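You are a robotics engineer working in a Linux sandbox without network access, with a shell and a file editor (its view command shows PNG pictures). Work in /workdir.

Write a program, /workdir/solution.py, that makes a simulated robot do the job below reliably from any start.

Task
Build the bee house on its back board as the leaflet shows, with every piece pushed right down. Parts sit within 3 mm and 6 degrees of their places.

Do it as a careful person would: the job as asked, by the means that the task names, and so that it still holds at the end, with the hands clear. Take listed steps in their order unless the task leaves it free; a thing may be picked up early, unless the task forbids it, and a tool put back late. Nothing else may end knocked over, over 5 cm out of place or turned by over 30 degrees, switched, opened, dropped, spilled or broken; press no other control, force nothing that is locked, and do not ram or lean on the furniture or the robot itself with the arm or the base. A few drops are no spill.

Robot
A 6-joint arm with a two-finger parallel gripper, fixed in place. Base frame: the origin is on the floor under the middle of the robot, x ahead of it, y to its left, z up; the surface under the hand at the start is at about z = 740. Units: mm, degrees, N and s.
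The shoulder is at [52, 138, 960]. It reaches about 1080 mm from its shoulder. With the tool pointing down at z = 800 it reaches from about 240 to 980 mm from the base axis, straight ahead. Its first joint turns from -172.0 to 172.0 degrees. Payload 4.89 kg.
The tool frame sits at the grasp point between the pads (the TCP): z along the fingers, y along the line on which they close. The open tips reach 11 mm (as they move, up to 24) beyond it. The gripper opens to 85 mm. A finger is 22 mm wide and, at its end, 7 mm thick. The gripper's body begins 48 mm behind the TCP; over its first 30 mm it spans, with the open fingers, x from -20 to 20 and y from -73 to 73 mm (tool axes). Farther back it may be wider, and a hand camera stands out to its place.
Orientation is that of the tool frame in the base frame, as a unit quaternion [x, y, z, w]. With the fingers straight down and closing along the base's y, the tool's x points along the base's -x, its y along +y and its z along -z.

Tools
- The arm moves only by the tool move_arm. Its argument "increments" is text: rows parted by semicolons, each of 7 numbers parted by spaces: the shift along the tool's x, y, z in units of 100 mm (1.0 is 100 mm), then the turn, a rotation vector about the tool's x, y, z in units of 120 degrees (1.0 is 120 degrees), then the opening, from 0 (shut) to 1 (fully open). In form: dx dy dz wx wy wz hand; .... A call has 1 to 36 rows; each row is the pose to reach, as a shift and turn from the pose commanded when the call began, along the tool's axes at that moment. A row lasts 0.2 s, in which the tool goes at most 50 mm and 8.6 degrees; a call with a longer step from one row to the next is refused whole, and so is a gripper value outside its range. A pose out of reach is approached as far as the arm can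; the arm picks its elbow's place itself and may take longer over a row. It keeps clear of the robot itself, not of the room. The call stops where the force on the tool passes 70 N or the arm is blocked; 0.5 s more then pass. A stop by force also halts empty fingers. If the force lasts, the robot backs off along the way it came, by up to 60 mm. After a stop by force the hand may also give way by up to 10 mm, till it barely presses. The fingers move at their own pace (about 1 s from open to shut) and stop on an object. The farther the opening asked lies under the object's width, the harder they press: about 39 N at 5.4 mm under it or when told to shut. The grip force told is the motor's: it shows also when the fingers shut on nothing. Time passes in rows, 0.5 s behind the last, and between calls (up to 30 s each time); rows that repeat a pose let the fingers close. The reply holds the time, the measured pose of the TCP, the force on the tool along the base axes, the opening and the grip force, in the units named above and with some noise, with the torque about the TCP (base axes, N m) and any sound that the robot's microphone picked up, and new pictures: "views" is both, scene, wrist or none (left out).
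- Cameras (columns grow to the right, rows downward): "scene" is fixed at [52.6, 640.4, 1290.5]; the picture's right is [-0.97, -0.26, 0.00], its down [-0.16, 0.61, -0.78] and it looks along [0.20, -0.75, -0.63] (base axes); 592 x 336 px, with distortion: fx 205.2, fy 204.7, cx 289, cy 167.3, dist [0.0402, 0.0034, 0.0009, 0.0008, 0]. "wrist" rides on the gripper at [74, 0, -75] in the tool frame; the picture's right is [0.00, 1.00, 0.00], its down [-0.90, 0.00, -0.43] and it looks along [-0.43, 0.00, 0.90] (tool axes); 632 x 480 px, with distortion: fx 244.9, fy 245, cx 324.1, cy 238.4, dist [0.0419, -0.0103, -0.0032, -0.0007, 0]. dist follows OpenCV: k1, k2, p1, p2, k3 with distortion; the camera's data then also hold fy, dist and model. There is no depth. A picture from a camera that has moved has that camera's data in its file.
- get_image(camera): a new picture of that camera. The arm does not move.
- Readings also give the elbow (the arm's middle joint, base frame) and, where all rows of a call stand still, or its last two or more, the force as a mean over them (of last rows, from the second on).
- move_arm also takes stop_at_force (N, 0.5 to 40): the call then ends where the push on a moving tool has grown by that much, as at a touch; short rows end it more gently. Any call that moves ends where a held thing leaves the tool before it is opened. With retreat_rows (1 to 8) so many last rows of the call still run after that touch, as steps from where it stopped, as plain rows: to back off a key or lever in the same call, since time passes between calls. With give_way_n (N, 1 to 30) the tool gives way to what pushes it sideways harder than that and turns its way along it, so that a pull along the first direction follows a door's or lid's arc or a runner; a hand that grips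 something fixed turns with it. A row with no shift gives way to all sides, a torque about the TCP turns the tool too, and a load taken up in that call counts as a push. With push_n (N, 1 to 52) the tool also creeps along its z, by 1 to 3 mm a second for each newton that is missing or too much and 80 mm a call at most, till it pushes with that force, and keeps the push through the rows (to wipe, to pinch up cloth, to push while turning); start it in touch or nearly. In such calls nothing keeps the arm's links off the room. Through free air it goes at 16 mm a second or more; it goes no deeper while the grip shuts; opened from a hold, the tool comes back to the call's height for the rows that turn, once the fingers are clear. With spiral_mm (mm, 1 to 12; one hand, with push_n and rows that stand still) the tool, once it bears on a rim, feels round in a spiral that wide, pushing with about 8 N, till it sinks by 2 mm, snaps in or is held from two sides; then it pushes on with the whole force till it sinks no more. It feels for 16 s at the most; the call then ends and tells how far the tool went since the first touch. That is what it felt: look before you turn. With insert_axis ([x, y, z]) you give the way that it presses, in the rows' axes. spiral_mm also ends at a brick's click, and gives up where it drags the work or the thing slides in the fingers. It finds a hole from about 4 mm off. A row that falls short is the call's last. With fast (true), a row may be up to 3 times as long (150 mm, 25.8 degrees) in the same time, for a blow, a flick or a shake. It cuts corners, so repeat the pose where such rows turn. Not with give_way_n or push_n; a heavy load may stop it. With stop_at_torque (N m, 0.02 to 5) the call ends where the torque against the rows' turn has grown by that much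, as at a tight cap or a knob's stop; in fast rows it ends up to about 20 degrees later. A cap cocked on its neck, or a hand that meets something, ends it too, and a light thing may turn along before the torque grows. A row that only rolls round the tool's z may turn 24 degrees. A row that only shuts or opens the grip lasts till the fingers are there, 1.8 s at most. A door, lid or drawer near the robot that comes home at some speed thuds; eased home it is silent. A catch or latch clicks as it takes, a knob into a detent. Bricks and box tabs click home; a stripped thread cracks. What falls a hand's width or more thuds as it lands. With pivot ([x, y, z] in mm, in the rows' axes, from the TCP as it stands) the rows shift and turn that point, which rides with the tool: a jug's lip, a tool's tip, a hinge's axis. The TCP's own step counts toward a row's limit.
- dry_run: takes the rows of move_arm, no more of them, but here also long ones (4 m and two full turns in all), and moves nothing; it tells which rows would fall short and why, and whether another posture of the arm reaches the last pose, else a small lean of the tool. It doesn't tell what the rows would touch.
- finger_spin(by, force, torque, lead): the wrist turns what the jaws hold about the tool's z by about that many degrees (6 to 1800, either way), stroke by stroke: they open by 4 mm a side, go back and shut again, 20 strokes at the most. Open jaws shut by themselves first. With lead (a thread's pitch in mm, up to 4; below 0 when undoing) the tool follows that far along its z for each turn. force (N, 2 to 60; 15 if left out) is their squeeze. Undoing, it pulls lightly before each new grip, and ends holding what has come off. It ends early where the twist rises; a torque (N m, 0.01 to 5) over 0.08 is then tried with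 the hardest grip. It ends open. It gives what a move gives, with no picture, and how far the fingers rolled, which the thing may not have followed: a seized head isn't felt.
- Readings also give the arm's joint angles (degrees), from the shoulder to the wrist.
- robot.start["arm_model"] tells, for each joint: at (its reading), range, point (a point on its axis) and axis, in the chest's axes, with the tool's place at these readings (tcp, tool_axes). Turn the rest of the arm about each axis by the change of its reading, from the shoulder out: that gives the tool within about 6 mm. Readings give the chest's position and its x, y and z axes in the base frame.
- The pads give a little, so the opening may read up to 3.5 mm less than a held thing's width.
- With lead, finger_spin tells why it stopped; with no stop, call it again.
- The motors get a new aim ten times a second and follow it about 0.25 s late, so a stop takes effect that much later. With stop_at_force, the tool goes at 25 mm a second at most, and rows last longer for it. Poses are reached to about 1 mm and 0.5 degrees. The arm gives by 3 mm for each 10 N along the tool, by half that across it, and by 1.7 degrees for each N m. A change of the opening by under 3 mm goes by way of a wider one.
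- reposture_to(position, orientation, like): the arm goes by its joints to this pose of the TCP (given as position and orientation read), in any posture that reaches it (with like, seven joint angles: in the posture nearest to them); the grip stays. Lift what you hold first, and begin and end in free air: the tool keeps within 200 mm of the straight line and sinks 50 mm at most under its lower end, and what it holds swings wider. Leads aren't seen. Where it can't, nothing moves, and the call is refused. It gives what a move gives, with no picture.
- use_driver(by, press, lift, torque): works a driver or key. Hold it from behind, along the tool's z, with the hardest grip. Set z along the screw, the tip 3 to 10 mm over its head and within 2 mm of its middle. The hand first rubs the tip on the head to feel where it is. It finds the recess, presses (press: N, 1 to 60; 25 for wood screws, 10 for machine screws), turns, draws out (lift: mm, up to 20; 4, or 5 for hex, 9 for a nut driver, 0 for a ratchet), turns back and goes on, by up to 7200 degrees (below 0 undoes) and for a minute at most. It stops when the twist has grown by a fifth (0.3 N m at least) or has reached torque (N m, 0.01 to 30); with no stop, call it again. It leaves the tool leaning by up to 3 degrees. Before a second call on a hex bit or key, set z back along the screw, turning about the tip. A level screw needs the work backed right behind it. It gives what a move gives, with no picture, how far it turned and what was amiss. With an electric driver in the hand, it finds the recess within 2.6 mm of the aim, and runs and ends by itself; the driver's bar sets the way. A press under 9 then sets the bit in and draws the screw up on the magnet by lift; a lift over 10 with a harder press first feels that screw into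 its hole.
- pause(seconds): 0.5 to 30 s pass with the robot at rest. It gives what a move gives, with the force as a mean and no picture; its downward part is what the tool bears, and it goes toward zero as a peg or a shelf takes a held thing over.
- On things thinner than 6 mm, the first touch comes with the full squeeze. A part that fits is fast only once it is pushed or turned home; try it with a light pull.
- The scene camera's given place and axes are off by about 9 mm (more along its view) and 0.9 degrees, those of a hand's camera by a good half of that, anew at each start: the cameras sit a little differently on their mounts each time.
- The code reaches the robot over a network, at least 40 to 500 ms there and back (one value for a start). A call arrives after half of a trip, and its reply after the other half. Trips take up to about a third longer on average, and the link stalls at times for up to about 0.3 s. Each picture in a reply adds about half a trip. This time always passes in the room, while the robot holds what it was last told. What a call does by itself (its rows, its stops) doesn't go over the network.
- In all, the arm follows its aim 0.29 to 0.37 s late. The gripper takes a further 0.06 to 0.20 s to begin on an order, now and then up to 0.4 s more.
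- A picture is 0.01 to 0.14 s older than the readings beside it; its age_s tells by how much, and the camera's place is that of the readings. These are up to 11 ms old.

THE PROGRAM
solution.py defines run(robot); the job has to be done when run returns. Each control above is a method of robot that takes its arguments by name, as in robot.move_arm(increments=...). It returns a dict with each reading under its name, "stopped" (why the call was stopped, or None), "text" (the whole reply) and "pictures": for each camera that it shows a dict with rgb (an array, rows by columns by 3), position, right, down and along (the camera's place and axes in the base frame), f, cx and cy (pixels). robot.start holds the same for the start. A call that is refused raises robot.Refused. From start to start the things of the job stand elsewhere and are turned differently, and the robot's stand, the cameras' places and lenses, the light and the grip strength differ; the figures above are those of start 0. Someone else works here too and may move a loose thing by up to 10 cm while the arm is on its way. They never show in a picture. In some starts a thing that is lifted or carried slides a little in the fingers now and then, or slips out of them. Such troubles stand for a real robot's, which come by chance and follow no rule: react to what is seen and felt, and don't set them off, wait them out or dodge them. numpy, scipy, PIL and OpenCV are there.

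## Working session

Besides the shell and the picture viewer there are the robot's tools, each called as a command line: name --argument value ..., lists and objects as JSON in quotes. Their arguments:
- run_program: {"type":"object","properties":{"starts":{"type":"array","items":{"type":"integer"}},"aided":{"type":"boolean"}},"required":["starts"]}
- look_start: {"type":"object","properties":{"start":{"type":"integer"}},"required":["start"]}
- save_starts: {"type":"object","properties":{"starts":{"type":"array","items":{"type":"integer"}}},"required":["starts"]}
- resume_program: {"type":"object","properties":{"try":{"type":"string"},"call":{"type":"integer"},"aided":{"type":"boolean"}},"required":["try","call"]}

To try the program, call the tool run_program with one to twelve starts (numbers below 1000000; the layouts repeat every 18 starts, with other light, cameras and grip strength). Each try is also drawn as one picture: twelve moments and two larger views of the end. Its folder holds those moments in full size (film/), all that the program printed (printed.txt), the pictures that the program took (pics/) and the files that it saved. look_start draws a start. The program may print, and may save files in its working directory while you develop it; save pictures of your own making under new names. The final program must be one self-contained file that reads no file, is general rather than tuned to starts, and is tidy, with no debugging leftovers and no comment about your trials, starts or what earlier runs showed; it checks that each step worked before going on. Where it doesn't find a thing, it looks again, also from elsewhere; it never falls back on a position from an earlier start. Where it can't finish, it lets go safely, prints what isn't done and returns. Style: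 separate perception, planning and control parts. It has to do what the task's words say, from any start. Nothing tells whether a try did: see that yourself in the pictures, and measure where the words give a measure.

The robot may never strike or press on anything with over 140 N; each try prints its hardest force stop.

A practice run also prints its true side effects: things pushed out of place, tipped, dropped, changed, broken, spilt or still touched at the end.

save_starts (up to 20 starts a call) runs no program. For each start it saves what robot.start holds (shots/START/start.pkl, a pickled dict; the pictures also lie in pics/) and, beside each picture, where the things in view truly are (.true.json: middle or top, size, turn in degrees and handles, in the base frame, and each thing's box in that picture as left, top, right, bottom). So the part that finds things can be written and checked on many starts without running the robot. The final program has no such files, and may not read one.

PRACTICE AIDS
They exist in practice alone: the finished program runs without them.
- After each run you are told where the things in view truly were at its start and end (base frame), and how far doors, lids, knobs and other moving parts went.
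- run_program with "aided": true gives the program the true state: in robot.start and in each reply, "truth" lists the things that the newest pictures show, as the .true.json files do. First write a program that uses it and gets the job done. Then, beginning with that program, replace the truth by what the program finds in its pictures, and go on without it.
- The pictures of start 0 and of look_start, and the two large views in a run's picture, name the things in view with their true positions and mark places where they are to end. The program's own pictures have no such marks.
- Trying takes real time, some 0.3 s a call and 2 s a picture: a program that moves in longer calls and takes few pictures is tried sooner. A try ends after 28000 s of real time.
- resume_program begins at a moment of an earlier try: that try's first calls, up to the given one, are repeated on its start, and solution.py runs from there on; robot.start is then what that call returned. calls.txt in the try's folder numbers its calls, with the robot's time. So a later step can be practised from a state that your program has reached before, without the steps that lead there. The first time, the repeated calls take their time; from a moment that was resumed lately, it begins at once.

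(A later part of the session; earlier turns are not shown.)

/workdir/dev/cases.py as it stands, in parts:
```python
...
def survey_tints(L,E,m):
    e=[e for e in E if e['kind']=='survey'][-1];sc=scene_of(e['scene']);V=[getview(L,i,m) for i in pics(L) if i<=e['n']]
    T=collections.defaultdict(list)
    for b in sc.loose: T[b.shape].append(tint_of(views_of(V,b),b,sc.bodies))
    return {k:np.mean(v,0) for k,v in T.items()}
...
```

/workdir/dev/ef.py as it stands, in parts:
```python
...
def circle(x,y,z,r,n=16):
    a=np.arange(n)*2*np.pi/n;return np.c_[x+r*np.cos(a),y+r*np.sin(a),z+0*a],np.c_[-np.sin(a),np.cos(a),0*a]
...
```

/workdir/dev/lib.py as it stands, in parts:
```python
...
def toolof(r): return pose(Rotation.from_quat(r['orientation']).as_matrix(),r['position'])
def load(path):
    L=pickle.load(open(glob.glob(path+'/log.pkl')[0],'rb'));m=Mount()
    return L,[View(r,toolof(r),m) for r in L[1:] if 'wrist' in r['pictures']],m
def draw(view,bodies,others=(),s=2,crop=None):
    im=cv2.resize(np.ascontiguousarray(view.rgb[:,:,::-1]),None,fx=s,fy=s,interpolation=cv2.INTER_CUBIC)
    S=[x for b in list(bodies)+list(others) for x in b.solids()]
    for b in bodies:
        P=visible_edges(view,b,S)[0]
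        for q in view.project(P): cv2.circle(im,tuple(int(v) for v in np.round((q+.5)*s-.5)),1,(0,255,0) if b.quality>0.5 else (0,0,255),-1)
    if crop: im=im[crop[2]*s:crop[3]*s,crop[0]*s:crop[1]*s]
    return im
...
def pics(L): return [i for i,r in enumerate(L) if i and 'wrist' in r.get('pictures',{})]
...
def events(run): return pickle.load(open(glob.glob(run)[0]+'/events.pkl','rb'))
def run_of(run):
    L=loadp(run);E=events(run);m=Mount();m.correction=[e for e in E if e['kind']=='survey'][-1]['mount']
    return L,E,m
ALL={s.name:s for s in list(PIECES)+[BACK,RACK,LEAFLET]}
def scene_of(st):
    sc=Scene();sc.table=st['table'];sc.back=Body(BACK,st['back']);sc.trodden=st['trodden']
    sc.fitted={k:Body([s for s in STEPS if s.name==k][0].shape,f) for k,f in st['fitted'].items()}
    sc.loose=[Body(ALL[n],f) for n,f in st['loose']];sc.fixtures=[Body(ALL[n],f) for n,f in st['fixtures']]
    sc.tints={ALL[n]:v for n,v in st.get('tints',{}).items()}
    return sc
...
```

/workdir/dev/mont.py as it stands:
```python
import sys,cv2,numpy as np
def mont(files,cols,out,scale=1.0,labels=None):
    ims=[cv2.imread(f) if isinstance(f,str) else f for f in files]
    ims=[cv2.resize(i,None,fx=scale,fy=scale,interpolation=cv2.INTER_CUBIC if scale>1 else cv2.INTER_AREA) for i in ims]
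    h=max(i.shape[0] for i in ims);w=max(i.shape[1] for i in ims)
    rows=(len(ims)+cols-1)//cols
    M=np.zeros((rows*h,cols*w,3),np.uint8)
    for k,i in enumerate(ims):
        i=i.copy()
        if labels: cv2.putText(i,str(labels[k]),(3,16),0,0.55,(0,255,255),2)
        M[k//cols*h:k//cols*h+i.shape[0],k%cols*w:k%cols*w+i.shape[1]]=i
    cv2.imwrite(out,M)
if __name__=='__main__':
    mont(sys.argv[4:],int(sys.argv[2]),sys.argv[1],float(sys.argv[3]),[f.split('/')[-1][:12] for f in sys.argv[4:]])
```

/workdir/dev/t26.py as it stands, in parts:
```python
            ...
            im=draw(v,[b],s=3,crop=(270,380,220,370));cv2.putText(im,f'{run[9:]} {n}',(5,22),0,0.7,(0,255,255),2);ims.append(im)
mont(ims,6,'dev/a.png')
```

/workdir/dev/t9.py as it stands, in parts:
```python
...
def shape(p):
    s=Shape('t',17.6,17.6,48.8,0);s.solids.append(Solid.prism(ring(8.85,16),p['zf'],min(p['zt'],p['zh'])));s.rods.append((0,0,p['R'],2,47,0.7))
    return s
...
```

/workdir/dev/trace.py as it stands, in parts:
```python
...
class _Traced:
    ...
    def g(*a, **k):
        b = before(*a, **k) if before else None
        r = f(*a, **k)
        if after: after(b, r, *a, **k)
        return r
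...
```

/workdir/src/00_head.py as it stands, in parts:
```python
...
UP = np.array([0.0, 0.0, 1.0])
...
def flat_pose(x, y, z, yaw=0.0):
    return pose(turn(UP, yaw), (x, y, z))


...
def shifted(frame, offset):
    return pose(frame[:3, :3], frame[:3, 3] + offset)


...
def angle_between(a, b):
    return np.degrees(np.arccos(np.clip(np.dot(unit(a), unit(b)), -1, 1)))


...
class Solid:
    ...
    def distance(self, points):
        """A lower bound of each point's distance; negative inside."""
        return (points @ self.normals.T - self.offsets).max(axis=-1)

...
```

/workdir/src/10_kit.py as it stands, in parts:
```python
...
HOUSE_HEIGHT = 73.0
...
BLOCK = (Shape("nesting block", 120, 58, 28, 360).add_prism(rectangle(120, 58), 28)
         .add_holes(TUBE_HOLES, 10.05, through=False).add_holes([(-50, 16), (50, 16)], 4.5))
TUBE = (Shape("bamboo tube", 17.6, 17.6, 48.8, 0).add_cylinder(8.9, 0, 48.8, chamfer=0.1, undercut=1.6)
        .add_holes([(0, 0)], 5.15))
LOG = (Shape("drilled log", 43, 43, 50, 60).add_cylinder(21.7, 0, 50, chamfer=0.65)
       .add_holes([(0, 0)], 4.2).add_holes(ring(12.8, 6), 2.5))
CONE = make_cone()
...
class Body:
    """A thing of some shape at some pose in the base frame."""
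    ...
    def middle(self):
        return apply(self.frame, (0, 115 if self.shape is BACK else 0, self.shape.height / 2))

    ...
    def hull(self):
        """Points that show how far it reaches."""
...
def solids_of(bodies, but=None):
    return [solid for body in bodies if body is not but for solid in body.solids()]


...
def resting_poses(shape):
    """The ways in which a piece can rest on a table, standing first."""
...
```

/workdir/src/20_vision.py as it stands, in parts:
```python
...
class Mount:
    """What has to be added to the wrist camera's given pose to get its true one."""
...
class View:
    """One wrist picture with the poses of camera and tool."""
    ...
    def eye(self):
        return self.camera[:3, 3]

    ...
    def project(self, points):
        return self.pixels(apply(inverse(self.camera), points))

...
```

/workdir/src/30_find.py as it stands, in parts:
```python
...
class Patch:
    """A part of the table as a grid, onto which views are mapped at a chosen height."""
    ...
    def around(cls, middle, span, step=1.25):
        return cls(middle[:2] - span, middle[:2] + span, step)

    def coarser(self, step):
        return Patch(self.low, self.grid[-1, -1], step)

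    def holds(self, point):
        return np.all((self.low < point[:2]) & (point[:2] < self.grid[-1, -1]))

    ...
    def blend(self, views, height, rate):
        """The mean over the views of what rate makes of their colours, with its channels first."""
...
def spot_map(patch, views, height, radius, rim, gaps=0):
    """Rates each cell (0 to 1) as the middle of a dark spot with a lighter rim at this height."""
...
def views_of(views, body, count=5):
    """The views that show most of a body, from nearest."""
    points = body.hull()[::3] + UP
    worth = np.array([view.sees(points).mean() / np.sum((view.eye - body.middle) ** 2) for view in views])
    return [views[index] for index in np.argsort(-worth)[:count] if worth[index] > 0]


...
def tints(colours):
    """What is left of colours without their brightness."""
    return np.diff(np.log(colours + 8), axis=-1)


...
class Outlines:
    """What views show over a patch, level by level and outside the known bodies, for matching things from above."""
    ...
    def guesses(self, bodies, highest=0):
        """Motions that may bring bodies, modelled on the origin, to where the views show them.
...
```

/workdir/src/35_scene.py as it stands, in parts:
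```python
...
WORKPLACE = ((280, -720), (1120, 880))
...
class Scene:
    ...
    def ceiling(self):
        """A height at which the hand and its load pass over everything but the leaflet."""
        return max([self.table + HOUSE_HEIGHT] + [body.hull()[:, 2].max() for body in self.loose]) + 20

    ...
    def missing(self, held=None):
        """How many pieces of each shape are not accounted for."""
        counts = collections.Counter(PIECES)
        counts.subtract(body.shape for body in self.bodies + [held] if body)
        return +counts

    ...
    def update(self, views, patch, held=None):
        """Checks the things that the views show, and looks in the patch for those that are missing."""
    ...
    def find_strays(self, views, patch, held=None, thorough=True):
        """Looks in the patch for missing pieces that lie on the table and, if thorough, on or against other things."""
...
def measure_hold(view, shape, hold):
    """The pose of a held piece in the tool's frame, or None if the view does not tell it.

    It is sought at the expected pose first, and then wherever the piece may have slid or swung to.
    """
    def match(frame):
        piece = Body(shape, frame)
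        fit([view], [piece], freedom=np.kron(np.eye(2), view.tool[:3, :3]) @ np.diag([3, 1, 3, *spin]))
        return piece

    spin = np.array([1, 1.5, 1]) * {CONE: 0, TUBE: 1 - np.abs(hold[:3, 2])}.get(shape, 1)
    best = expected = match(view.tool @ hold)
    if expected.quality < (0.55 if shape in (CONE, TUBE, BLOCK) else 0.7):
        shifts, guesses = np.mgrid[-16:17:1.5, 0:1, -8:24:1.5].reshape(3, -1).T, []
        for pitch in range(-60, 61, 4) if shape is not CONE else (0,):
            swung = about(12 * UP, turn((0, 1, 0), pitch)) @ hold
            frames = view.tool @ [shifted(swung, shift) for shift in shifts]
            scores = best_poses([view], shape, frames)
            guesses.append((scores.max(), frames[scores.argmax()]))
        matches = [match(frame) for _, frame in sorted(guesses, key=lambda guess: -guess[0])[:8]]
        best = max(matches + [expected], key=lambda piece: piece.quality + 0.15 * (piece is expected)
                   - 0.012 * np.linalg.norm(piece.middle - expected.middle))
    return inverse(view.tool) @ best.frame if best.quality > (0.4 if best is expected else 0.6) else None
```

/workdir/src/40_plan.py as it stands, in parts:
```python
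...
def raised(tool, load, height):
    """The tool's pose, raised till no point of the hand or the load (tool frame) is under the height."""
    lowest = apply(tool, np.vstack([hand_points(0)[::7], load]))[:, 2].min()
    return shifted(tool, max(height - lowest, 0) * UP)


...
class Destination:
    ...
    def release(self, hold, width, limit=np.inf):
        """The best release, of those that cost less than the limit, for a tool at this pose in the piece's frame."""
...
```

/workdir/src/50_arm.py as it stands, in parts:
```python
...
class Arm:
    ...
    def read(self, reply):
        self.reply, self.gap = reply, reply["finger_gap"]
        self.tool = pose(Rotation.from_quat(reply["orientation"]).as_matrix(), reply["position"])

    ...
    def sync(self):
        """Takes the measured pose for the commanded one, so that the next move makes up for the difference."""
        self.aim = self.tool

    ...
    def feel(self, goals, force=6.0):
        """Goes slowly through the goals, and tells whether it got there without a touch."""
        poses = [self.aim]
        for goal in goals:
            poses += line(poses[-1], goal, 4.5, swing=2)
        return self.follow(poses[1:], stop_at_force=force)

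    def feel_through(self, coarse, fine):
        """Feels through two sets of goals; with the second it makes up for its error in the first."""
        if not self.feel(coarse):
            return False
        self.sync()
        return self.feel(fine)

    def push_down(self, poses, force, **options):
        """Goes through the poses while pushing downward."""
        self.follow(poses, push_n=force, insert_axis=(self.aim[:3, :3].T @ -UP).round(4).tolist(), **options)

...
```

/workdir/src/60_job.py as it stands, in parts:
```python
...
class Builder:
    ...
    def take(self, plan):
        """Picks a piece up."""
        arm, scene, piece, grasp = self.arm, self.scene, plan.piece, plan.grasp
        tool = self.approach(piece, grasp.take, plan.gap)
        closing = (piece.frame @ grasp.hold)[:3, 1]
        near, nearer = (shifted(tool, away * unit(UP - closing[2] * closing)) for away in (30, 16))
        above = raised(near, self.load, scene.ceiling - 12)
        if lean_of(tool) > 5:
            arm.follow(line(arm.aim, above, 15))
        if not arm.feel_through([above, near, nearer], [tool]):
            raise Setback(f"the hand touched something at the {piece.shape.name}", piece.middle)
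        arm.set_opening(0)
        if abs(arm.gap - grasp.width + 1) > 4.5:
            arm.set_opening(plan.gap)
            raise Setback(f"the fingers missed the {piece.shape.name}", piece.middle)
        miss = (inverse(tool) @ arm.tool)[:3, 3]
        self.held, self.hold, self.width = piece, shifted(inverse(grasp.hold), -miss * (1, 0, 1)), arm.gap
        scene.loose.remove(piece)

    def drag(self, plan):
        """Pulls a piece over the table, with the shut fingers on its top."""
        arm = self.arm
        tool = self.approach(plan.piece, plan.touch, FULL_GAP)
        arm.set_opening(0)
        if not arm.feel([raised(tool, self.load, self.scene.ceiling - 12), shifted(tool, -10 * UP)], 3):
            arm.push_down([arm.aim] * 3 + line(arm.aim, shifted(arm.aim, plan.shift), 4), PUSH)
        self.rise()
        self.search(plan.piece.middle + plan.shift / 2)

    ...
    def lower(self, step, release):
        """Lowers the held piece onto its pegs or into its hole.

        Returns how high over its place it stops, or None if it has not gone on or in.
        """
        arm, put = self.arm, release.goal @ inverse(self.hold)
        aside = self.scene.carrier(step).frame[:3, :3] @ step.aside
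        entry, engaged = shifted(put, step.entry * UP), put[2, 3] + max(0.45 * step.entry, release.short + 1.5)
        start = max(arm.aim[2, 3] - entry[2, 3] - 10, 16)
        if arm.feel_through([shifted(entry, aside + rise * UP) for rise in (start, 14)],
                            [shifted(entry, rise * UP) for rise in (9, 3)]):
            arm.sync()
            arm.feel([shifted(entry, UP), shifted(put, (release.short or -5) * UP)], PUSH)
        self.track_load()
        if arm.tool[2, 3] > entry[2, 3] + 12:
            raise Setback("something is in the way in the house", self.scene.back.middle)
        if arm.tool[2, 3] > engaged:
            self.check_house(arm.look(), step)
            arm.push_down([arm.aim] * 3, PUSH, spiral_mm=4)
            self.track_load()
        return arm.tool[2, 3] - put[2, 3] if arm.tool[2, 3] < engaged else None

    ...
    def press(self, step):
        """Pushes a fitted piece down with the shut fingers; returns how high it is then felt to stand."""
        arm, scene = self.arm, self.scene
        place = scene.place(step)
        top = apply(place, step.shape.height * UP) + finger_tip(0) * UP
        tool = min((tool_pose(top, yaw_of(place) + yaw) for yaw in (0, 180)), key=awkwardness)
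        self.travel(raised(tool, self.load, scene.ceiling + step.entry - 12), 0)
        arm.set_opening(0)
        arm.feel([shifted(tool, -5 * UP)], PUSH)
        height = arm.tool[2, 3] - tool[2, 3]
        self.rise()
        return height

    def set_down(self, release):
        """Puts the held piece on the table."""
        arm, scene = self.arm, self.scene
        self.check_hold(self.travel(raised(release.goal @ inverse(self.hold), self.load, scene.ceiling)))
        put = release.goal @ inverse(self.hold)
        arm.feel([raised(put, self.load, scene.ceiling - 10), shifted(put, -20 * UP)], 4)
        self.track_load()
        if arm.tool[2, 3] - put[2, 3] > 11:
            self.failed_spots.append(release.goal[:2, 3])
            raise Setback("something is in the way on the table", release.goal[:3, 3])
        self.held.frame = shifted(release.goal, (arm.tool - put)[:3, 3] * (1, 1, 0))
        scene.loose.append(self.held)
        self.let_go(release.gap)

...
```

```bash
cd /workdir && python3 - <<'EOF'
p='src/35_scene.py';s=open(p).read()
s=s.replace("if expected.quality < (0.55 if shape in (CONE, TUBE, BLOCK) else 0.7):","if expected.quality < 0.6:")
s=s.replace("for body in self.loose]) + 20","for body in self.loose]) + 30")
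open(p,'w').write(s)
p='src/50_arm.py';s=open(p).read()
a=s.index('    def feel_through');b=s.index('    def push_down')
s=s[:a]+'''    def feel_through(self, *stages):
        """Feels through sets of goals; with each it makes up for its error in the one before."""
        for goals in stages:
            if goals is not stages[0]:
                self.sync()
            if not self.feel(goals):
                return False
        return True

'''+s[b:]
open(p,'w').write(s)
p='src/60_job.py';s=open(p).read()
a=s.index('        start = max(arm.aim[2, 3] - entry');b=s.index('            arm.sync()\n            arm.feel([shifted(entry, UP)')
s=s[:a]+'''        over = self.scene.table + HOUSE_HEIGHT - Body(step.shape, release.goal).hull()[:, 2].min() - step.entry
        if arm.feel_through([shifted(entry, aside + (over + rise) * UP) for rise in (20, 8)],
                            [shifted(entry, aside + rise * UP) for rise in (over + 3, 14)],
                            [shifted(entry, rise * UP) for rise in (9, 3)]):
'''+s[b:]
s=s.replace("above = raised(near, self.load, scene.ceiling - 12)","above = raised(near, self.load, scene.ceiling - 20)")
s=s.replace("raised(tool, self.load, self.scene.ceiling - 12), shifted(tool, -10","raised(tool, self.load, self.scene.ceiling - 20), shifted(tool, -10")
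s=s.replace("scene.ceiling + step.entry - 12)","scene.ceiling + step.entry - 20)")
s=s.replace("raised(put, self.load, scene.ceiling - 10)","raised(put, self.load, scene.ceiling - 15)")
open(p,'w').write(s)
EOF
cat > dev/t27.py <<'EOF'
exec(open('/workdir/dev/lib.py').read())
for r in sorted(glob.glob('runs/01[1-3]_*')):
    if not os.path.exists(r+'/events.pkl'): continue
    try: E=events(r)
    except Exception: continue
    for i,e in enumerate(E):
        if e['kind']=='search':
            sc=scene_of(e['scene']);miss=sc.missing(e.get('held') and Body(ALL[e['held'][0]],np.eye(4)))
            if LOG in miss or CONE in miss:
                print(r[5:],i,e['n'],E[i+1]['n'] if i+1<len(E) else None,e['place'],{k.name:v for k,v in miss.items()},e.get('held') and e['held'][0],len(sc.fitted))
EOF
python3 dev/t27.py | awk '{c[$1]++; if(c[$1]<=7) print}'; cat dev/cases.py dev/t14.py
```

```text
011_start47 32 122 154 None {'pine cone': 1} None 10
011_start48 30 112 118 [775.24 -25.97 858.69] {'drilled log': 1} None 9
011_start57 30 114 120 [372.33 136.64 850.08] {'drilled log': 1} None 9
011_start59 29 115 147 None {'drilled log': 1} None 9
013_start62 46 196 202 [682.21   4.12 858.29] {'drilled log': 1} None 9
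013_start62 48 202 234 None {'drilled log': 1} None 9
013_start62 50 234 240 [797.13 277.65 749.29] {'drilled log': 1} None 9
013_start62 52 240 246 [682.21   4.12 858.29] {'drilled log': 1} None 9
013_start62 54 246 278 None {'drilled log': 1} None 9
013_start62 56 278 284 [797.2  277.57 749.29] {'drilled log': 1} None 9
013_start62 58 284 290 [682.21   4.12 858.29] {'drilled log': 1} None 9
013_start63 46 171 177 [ 662.83 -161.65  858.68] {'pine cone': 1} None 10
013_start63 52 192 198 [ 681.78 -196.5   858.68] {'pine cone': 1} None 10
013_start63 59 229 235 [ 728.46 -226.22  759.57] {'pine cone': 1} None 10
013_start64 43 173 179 [569.05  21.51 858.69] {'drilled log': 1} None 9
013_start64 45 179 211 None {'drilled log': 1} None 9
013_start64 47 211 217 [616.13 233.02 749.69] {'drilled log': 1} None 9
013_start64 49 217 223 [569.05  21.51 858.69] {'drilled log': 1} None 9
013_start64 51 223 255 None {'drilled log': 1} None 9
013_start64 55 262 294 None {'drilled log': 1} None 9
013_start64 59 301 333 None {'drilled log': 1} None 9
013_start66 34 132 138 [706.87 147.7  857.97] {'drilled log': 1} None 9
013_start66 40 154 160 [699.78 216.33 858.47] {'pine cone': 1} None 10
013_start67 46 175 181 [700.01 253.31 925.84] {'drilled log': 1} None 8
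013_start67 51 190 196 [795.   293.97 749.12] {'drilled log': 1} None 9
013_start67 53 196 202 [700.01 253.31 925.84] {'drilled log': 1} None 9
013_start67 55 202 234 None {'drilled log': 1} None 9
013_start67 57 234 240 [794.94 294.31 749.12] {'drilled log': 1} None 9
013_start67 59 240 246 [700.01 253.31 925.84] {'drilled log': 1} None 9
013_start67 61 246 278 None {'drilled log': 1} None 9
013_start68 37 146 152 [655.79 236.3  857.99] {'drilled log': 1} None 8
013_start68 41 159 165 [699.   248.84 748.99] {'drilled log': 1} drilled log 8
013_start68 44 168 174 [699.07 248.67 748.99] {'drilled log': 1} drilled log 8
013_start68 58 211 218 [700.19 237.57 748.99] {'drilled log': 1} drilled log 8
013_start69 28 110 116 [634.57 289.36 858.87] {'drilled log': 1} None 8
013_start69 33 125 131 [644.41 318.9  749.87] {'drilled log': 1} None 9
013_start69 35 131 137 [634.57 289.36 858.87] {'drilled log': 1} None 9
013_start69 37 137 169 None {'drilled log': 1} None 9
013_start69 39 169 175 [644.31 318.58 749.87] {'drilled log': 1} None 9
013_start69 41 175 181 [634.57 289.36 858.87] {'drilled log': 1} None 9
013_start69 43 181 213 None {'drilled log': 1} None 9
CASES=[('010_start43',86,'tube'),('010_start39',227,'ridge'),('010_start42',27,'block'),('011_start49',236,'floor'),('011_start48',112,'log'),('011_start50',178,'ridge')]
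def survey_tints(L,E,m):
    e=[e for e in E if e['kind']=='survey'][-1];sc=scene_of(e['scene']);V=[getview(L,i,m) for i in pics(L) if i<=e['n']]
    T=collections.defaultdict(list)
    for b in sc.loose: T[b.shape].append(tint_of(views_of(V,b),b,sc.bodies))
    return {k:np.mean(v,0) for k,v in T.items()}
def case(run,n,name):
    L,E,m=run_of('runs/'+run)
    e=[e for e in E if e['kind']=='search' and e['n']>=n][0];sc=scene_of(e['scene'])
    P=[i for i in pics(L) if i>e['n']][:7]
    V=[getview(L,i,m) for i in P if toolof(L[i])[2,3]>900][:6]
    T=[t for i in P for t in tr(L,i,name) if t[1]>3]
    T=T[-1] if T else ([818.6,30.3,762.3],90,0)
    sc.tints=survey_tints(L,E,m)
    return sc,V,e['place'],T
exec(open('/workdir/dev/lib.py').read());exec(open('/workdir/dev/cases.py').read())
_ff=find_fallen
def find_fallen(*a):
    t=time.time();r=_ff(*a)
    print('   leaning',a[-1],'%.0fs'%(time.time()-t),len(r),[(b.middle.round().tolist(),round(b.quality,2),round(b.evidence)) for b in best_apart(r,[],3)]);return r
for c in [CASES[int(k)] for k in sys.argv[1:]]:
    sc,V,place,T=case(*c)
    print(c,T,len(V));before=list(sc.loose);patch=Patch.around(place,230)
    sc.update(V,patch);print('   missing',{k.name:v for k,v in sc.missing().items()});sc.find_strays(V,patch)
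    for b in sc.loose:
        if b not in before: print('  found',b.shape.name,b.middle-T[0],round(angle_between(b.frame[:3,2],UP)),'q %.2f'%b.quality,flush=True)
    pickle.dump(dict(table=sc.table,back=sc.back.frame,fitted={k:b.frame for k,b in sc.fitted.items()},loose=[(b.shape.name,b.frame) for b in sc.loose],fixtures=[(b.shape.name,b.frame) for b in sc.fixtures],trodden=sc.trodden),open(f'dev/case_{c[0]}_{c[1]}.pkl','wb'))
```

```bash
cd /workdir && cat > dev/mkcases.py <<'EOF'
exec(open('/workdir/dev/lib.py').read());exec(open('/workdir/dev/cases.py').read())
want={'011_start47':[122],'011_start48':[112],'011_start57':[114],'011_start59':[115],'013_start62':[196,202,240],'013_start63':[171,192,229],'013_start64':[173,179,217],'013_start66':[132,154],'013_start67':[175,196,202],'013_start68':[146,159,168],'013_start69':[110,125,131]}
out={}
for r,ns in want.items():
    L,E,m=run_of('runs/'+r);tn=survey_tints(L,E,m)
    for i,e in enumerate(E):
        if e['kind']=='search' and e['n'] in ns:
            end=E[i+1]['n'] if i+1<len(E) else len(L)
            P=[k for k in pics(L) if e['n']<k<=end]
            st=dict(e['scene']);st['tints']={k.name:v for k,v in tn.items()}
            out[r[-2:]+'_%d'%e['n']]=dict(scene=st,place=e['place'],held=e.get('held'),corr=m.correction,ns=P,replies=[{k:L[j][k] for k in('pictures','finger_gap','position','orientation')} for j in P])
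    e=[e for e in E if e['kind']=='survey'][-1];P=[k for k in pics(L) if k<=e['n']]
    pickle.dump(dict(scene=e['scene'],corr=m.correction,replies=[{k:L[j][k] for k in('pictures','finger_gap','position','orientation')} for j in P]),open(f'dev/sv_{r[-2:]}.pkl','wb'))
for k,c in out.items(): pickle.dump(c,open(f'dev/dark_{k}.pkl','wb'))
print(list(out))
EOF
python3 dev/mkcases.py; cat >> dev/lib.py <<'EOF'
def dark(k,pre='dark'):
    c=pickle.load(open(f'/workdir/dev/{pre}_{k}.pkl','rb'));m=Mount();m.correction=c['corr']
    return scene_of(c['scene']),[View(r,toolof(r),m) for r in c['replies']],c.get('place'),c.get('held')
def ortho(V,patch,z):
    im=patch.blend(V,z,lambda c:np.moveaxis(c,2,0));return np.ascontiguousarray(np.clip(np.moveaxis(im,0,2),0,255).astype(np.uint8)[:,:,::-1])
EOF
cat > dev/t28.py <<'EOF'
exec(open('/workdir/dev/lib.py').read())
ims=[]
for k in sys.argv[1:]:
    sc,V,place,held=dark(k)
    patch=Patch(*WORKPLACE,2.5) if place is None else Patch.around(place,300,1.25)
    im=ortho(V,patch,sc.table+22)
    for x in range(0,1200,100):
        for y in range(-800,900,100):
            if patch.holds(np.array([x,y])):
                q=((np.array([x,y])-patch.low)/patch.step).astype(int);cv2.circle(im,tuple(map(int,q)),2,(0,0,255),-1)
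                if x%200==0 and y%200==0: cv2.putText(im,f'{x},{y}',tuple(map(int,q)),0,0.4,(0,0,255),1)
    cv2.putText(im,k,(5,22),0,0.7,(0,255,255),2);ims.append(im)
mont(ims,4,'dev/a.png')
EOF
python3 dev/t28.py 48_112 57_114 62_196 63_171 63_192 63_229 64_173 66_132 66_154 67_175 68_146 69_110
```

```text
['47_122', '48_112', '57_114', '59_115', '62_196', '62_202', '62_240', '63_171', '63_192', '63_229', '64_173', '64_179', '64_217', '66_132', '66_154', '67_175', '67_196', '67_202', '68_146', '68_159', '68_168', '69_110', '69_125', '69_131']
```

View /workdir/dev/a.png

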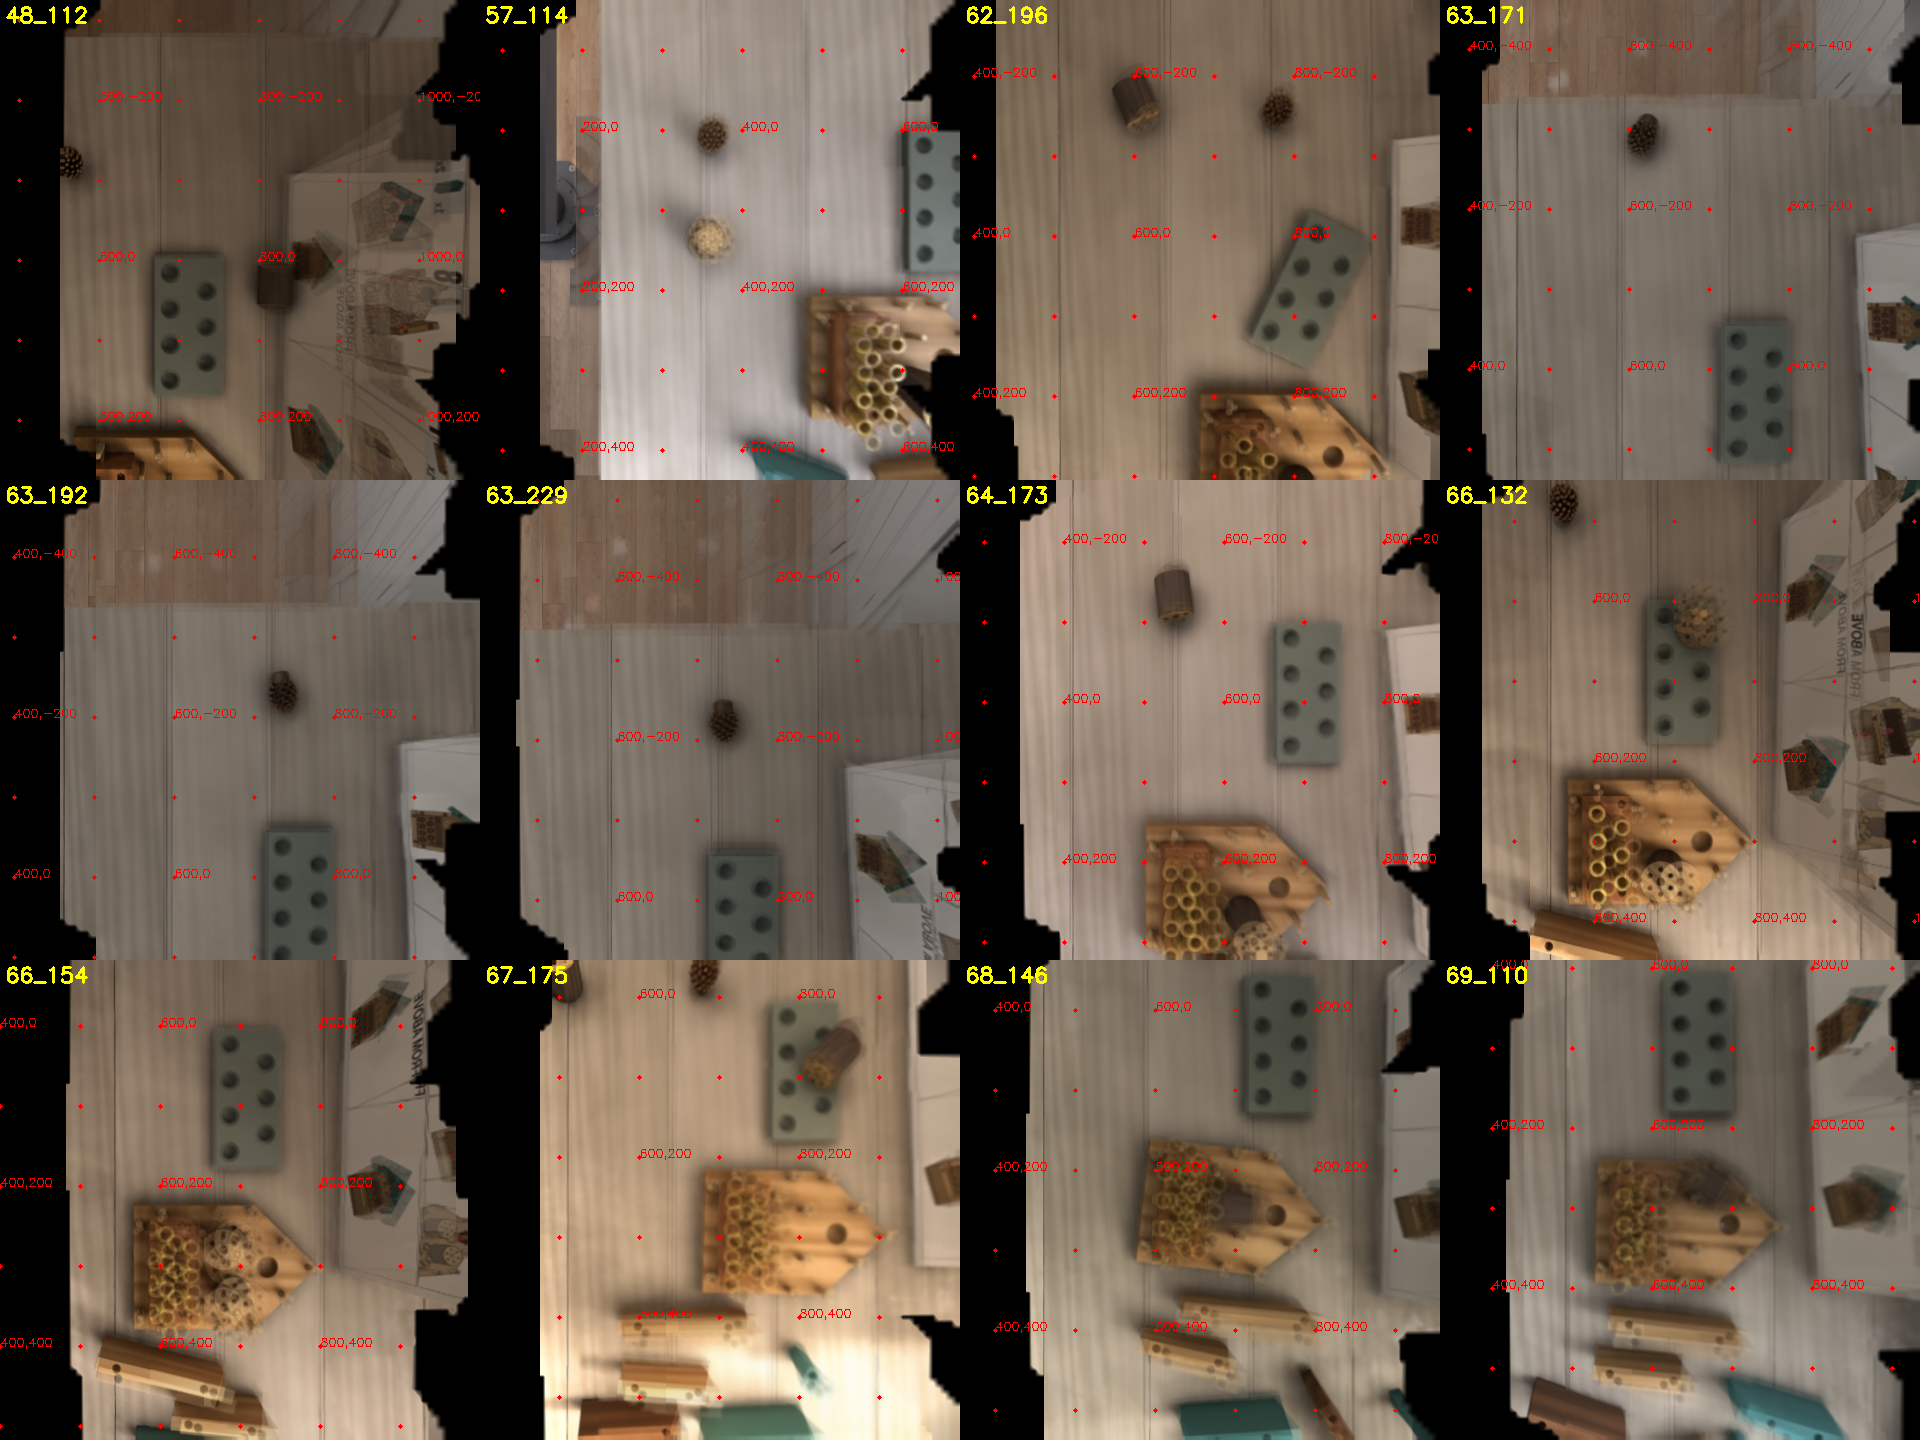

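```bash
cd /workdir && cat > dev/t29.py <<'EOF'
exec(open('/workdir/dev/lib.py').read())
TRUE={'48_112':(819,30,762),'62_196':(601,-171,762),'62_202':(601,-171,762),'62_240':(601,-171,762),'64_173':(535,-135,762),'64_179':(535,-135,762),'64_217':(535,-135,762),'67_175':(840,75,774),'67_196':(840,75,774),'67_202':(840,75,774),
'68_146':(689,243,780),'68_159':(689,243,780),'68_168':(689,243,780),'69_110':(690,275,785),'69_125':(690,275,785),'69_131':(690,275,785),'63_171':(618,-293,757),'63_192':(735,-230,757),'63_229':(733,-222,757),'66_154':(441,195,757),'66_132':(730,25,777),'57_114':(360,135,765),'47_122':(0,0,0),'59_115':(0,0,0)}
if __name__=='__main__':
  for k in sys.argv[1:]:
    sc,V,place,held=dark(k);held=held and Body(ALL[held[0]],V[-1].tool@held[1])
    patch=Patch(*WORKPLACE) if place is None else Patch.around(place,230)
    before=list(sc.loose);t=time.time()
    sc.update(V,patch,held);sc.find_strays(V,patch,held,thorough=place is not None)
    print(k,'%.0fs'%(time.time()-t),'missing',{s.name:v for s,v in sc.missing(held).items()},[(b.shape.name,b.middle.round().tolist(),round(angle_between(b.frame[:3,2],UP)),round(b.quality,2),round(b.evidence)) for b in sc.loose if b not in before],TRUE[k],flush=True)
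EOF
python3 dev/t29.py 48_112 62_196 64_173 67_175 68_146 69_110 > /tmp/a.txt & python3 dev/t29.py 63_171 63_192 63_229 66_154 66_132 57_114 > /tmp/b.txt; wait; cat /tmp/a.txt /tmp/b.txt
```

```text
48_112 110s missing {} [('drilled log', [819.0, 29.0, 762.0], 91, np.float64(0.82), 340)] (819, 30, 762)
62_196 88s missing {'drilled log': 1} [] (601, -171, 762)
64_173 59s missing {'drilled log': 1} [] (535, -135, 762)
67_175 51s missing {'drilled log': 1} [] (840, 75, 774)
68_146 60s missing {'drilled log': 1} [] (689, 243, 780)
69_110 56s missing {'drilled log': 1} [] (690, 275, 785)
63_171 11s missing {} [('pine cone', [616.0, -294.0, 757.0], 76, np.float64(0.81), 259)] (618, -293, 757)
63_192 4s missing {} [('pine cone', [733.0, -226.0, 766.0], 0, np.float64(0.74), 232)] (735, -230, 757)
63_229 11s missing {} [('pine cone', [733.0, -224.0, 758.0], 102, np.float64(0.82), 317)] (733, -222, 757)
66_154 66s missing {} [('pine cone', [848.0, 13.0, 793.0], 44, np.float64(0.69), 147)] (441, 195, 757)
66_132 99s missing {} [('drilled log', [725.0, 32.0, 778.0], 0, np.float64(0.99), 598)] (730, 25, 777)
57_114 1s missing {} [('drilled log', [357.0, 135.0, 765.0], 0, np.float64(0.99), 582)] (360, 135, 765)
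```

```bash
cd /workdir && sed -i "s/^if __name__=='__main__':/if __name__=='__main__' and 'NOMAIN' not in globals():/" dev/t29.py && cat > dev/t30.py <<'EOF'
NOMAIN=1
exec(open('/workdir/dev/t29.py').read())
def dark_blobs(views,patch,table,shape,known):
    patch=patch.coarser(3.0)
    heights=table+shape.width/2+np.arange(0,HOUSE_HEIGHT,10)
    points=np.stack([np.dstack([patch.grid,np.full(patch.grid.shape[:2],h)]) for h in heights])
    volume=np.array([spot_map(patch,views,h,shape.width/2,RIM*shape.radius,GAPS) for h in heights])
    for solid in solids_of(known):
        near=np.abs(points-solid.centre).max(axis=-1)<solid.radius+15
        near[near]=solid.distance(points[near])<shape.width/2-10
        volume[near]=0
    peaks=(volume==ndimage.maximum_filter(volume,(3,7,7)))&(volume>0.05)
    o=np.argsort(-volume[peaks]);return points[peaks][o],volume[peaks][o]
for k in sys.argv[1:]:
    sc,V,place,held=dark(k)
    patch=Patch(*WORKPLACE) if place is None else Patch.around(place,230)
    shape=LOG if LOG in sc.missing(held and Body(LOG,np.eye(4))) else CONE
    s=k
    for RIM,GAPS in ((0.85,4),(0.85,6),(1,6),(1,8)):
        t=time.time();P,sc_=dark_blobs(V,patch,sc.table,shape,sc.bodies)
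        d=np.linalg.norm(P-TRUE[k],axis=1);i=np.argmax(d<25) if (d<25).any() else -1
        s+=f' | {i} {(P[i]-TRUE[k]).round()} {sc_[i]:.2f}/{sc_[0]:.2f}'
    print(s,'%.1fs'%(time.time()-t),flush=True)
EOF
python3 dev/t30.py 48_112 62_196 62_202 62_240 64_173 64_179 64_217 67_175 67_196 67_202 68_146 68_159 68_168 69_110 69_125 69_131 63_171 63_192 63_229 66_154
```

```text
48_112 | 27 [-13.   5.  20.] 0.60/0.75 | 18 [-16.   2.  -0.] 0.70/0.77 | 13 [ 2. 17. 10.] 0.73/0.78 | 12 [-16.   8.  -0.] 0.76/0.79 0.8s
62_196 | 6 [-14.   2.  20.] 0.69/0.82 | 6 [-20.   5.  10.] 0.72/0.82 | 4 [-17.  -1.  10.] 0.74/0.82 | 4 [-14.   2.  -0.] 0.76/0.84 0.9s
62_202 | 6 [-6.  6. 20.] 0.70/0.79 | -1 [-276. -549.   70.] 0.05/0.79 | 6 [-9. 12. 20.] 0.75/0.80 | 65 [-9. 12. -0.] 0.76/0.82 6.8s
62_240 | 2 [-11.   2.  20.] 0.70/0.77 | 2 [-17.  -4.  -0.] 0.74/0.78 | 1 [-17.  -1.  10.] 0.75/0.78 | 1 [-14.   5.  -0.] 0.76/0.78 0.8s
64_173 | 4 [-7. -7. 10.] 0.70/0.79 | 4 [  5. -10.  10.] 0.73/0.81 | 4 [ 5. -4. 20.] 0.74/0.82 | 3 [14. -7.  0.] 0.76/0.82 0.8s
64_179 | 18 [ 0.  6. 20.] 0.70/0.77 | 33 [-3.  6. 20.] 0.72/0.79 | 21 [12.  0. 10.] 0.73/0.80 | 23 [12.  0. 10.] 0.75/0.81 6.0s
64_217 | 4 [ 2.  2. 20.] 0.70/0.78 | 3 [  2. -10.  10.] 0.73/0.81 | 2 [ 2.  2. 20.] 0.74/0.82 | 3 [ 11. -10.   0.] 0.76/0.82 0.8s
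67_175 | 12 [ 5.  8. 18.] 0.65/0.80 | 9 [ 11. -10.  -2.] 0.72/0.82 | 10 [  5. -16.  -2.] 0.73/0.82 | 21 [  8. -16.  -2.] 0.74/0.83 0.9s
67_196 | 13 [ 2.  5. 18.] 0.66/0.78 | 10 [5. 2. 8.] 0.72/0.81 | 12 [  5. -16.  -2.] 0.73/0.79 | 20 [  5. -16.  -2.] 0.74/0.83 0.9s
67_202 | 29 [ 1.  6. 18.] 0.59/0.78 | 16 [7. 6. 8.] 0.72/0.79 | 13 [4. 9. 8.] 0.73/0.79 | 44 [-2.  9.  8.] 0.76/0.82 6.4s
68_146 | 18 [10.  3. 21.] 0.60/0.77 | 15 [ -8. -18.  11.] 0.71/0.80 | 10 [13. -9. -9.] 0.73/0.80 | 16 [  7. -12.  -9.] 0.76/0.82 0.9s
68_159 | 18 [ 8.  1. 11.] 0.61/0.77 | 17 [ 8. 16.  1.] 0.70/0.79 | 10 [11. -5. -9.] 0.73/0.79 | 17 [-1. 13.  1.] 0.76/0.81 0.9s
68_168 | 41 [ 5. -2. 11.] 0.54/0.78 | 29 [  5. -11.   1.] 0.69/0.79 | 26 [11. -5.  1.] 0.72/0.80 | 31 [ -7. -17.   1.] 0.76/0.82 0.9s
69_110 | 20 [-9. -6. -3.] 0.61/0.78 | 14 [-9. -6.  7.] 0.68/0.81 | 18 [-12.  -9.   7.] 0.70/0.79 | 20 [-15.  12.  -3.] 0.74/0.81 0.9s
69_125 | 19 [-21. -12.   7.] 0.62/0.77 | 27 [-21.  -9.   7.] 0.68/0.78 | 17 [-18.  -9.   7.] 0.69/0.78 | 33 [-24.  -0.  -3.] 0.72/0.79 0.9s
69_131 | 21 [-9. -6. -3.] 0.63/0.78 | 24 [-12. -12.   7.] 0.67/0.81 | 23 [-12.  -9.   7.] 0.70/0.79 | 33 [-15.   9.  -3.] 0.71/0.81 0.9s
63_171 | 0 [-5.  0. 11.] 0.80/0.80 | 0 [-5.  3. 11.] 0.81/0.81 | 0 [-5.  3. 11.] 0.81/0.81 | 0 [-2.  3. 11.] 0.82/0.82 0.8s
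63_192 | 0 [-4.  2. 21.] 0.79/0.79 | 0 [-4. -1. 21.] 0.80/0.80 | 0 [-1.  2. 11.] 0.81/0.81 | 0 [-1.  5. 11.] 0.82/0.82 0.8s
63_229 | 0 [-1. -0. 11.] 0.78/0.78 | 0 [-1.  3. 11.] 0.79/0.79 | 0 [-1.  3. 11.] 0.80/0.80 | 0 [-1.  3. 11.] 0.81/0.81 0.8s
66_154 | -1 [ 101. -137.   70.] 0.05/0.80 | -1 [ 413. -113.   40.] 0.05/0.82 | -1 [422. 166.  70.] 0.05/0.83 | -1 [311. 238.  30.] 0.05/0.85 0.9s
```

```bash
cd /workdir && cat > dev/t31.py <<'EOF'
NOMAIN=1
exec(open('/workdir/dev/t29.py').read())
ims=[]
for k in sys.argv[1:]:
    sc,V,place,held=dark(k)
    patch=Patch(*WORKPLACE) if place is None else Patch.around(place,230)
    shape=LOG if LOG in sc.missing(held and Body(LOG,np.eye(4))) else CONE
    s=k
    for tint in (sc.tints[shape],None):
        t=time.time();o=Outlines(patch.coarser(2.0),V,sc.table,sc.bodies,tint)
        G=sorted([(score,Body(shape,m@rest)) for rest in resting_poses(shape)[1:] for score,m in o.guesses([Body(shape,rest)],40)],key=lambda g:-g[0])
        d=np.array([np.linalg.norm(b.middle-TRUE[k]) for _,b in G]);i=np.argmax(d<25) if (d<25).any() else -1
        s+=f' | {i} {(G[i][1].middle-TRUE[k]).round()} ax {G[i][1].frame[:3,2]} {G[i][0]}/{G[0][0]}'
    print(s,'%.1fs'%(time.time()-t),flush=True)
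    b=Body(shape,flat_pose(*TRUE[k]));b=G[i][1] if i>=0 else b;b.quality=1
    for v in views_of(V,Body(shape,flat_pose(*TRUE[k])),3):
        x,y=v.project(np.array(TRUE[k],float)).astype(int);x=min(max(x,50),582);y=min(max(y,50),430)
        im=draw(v,[b],s=3,crop=(x-50,x+50,y-50,y+50));cv2.putText(im,k,(5,22),0,0.7,(0,255,255),2);ims.append(im)
mont(ims,6,'dev/a.png')
EOF
python3 dev/t31.py 48_112 62_196 64_173 67_175 68_146 69_110 63_192 63_171
```

```text
48_112 | 2 [-8. -2. 10.] ax [0.01 1.   0.  ] 2048/2176 | 2 [-4. -2. 15.] ax [0.01 1.   0.  ] 1422/1539 4.5s
62_196 | 12 [-3. -3.  5.] ax [0.47 0.88 0.  ] 1846/2009 | 0 [-3. -3.  5.] ax [0.47 0.88 0.  ] 1478/1478 5.5s
64_173 | 1 [ 2. 21. 10.] ax [ 0.96 -0.28  0.  ] 2104/2332 | 1 [-2. -5.  0.] ax [1. 0. 0.] 1343/1409 4.2s
67_175 | 0 [-12.  14.   3.] ax [0.83 0.56 0.  ] 2106/2106 | 9 [-10.   6.  13.] ax [0.89 0.46 0.  ] 1187/1376 4.8s
68_146 | 3 [ 1.  5. 21.] ax [1. 0. 0.] 2109/2259 | 0 [ 1.  5. 11.] ax [0.99 0.12 0.  ] 1589/1589 5.0s
69_110 | -1 [17. 34. 17.] ax [ 0.63 -0.77  0.  ] 2042/2490 | -1 [-57.   4.  -8.] ax [1. 0. 0.] 1163/1591 5.0s
63_192 | 0 [ 1. -2.  0.] ax [0.05 0.97 0.24] 2496/2496 | 0 [ 1. -0.  0.] ax [0.17 0.96 0.24] 1589/1589 5.0s
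63_171 | 0 [-3.  1.  0.] ax [-0.43  0.87  0.24] 2629/2629 | 0 [-3.  1.  0.] ax [-0.43  0.87  0.24] 1612/1612 5.4s
```

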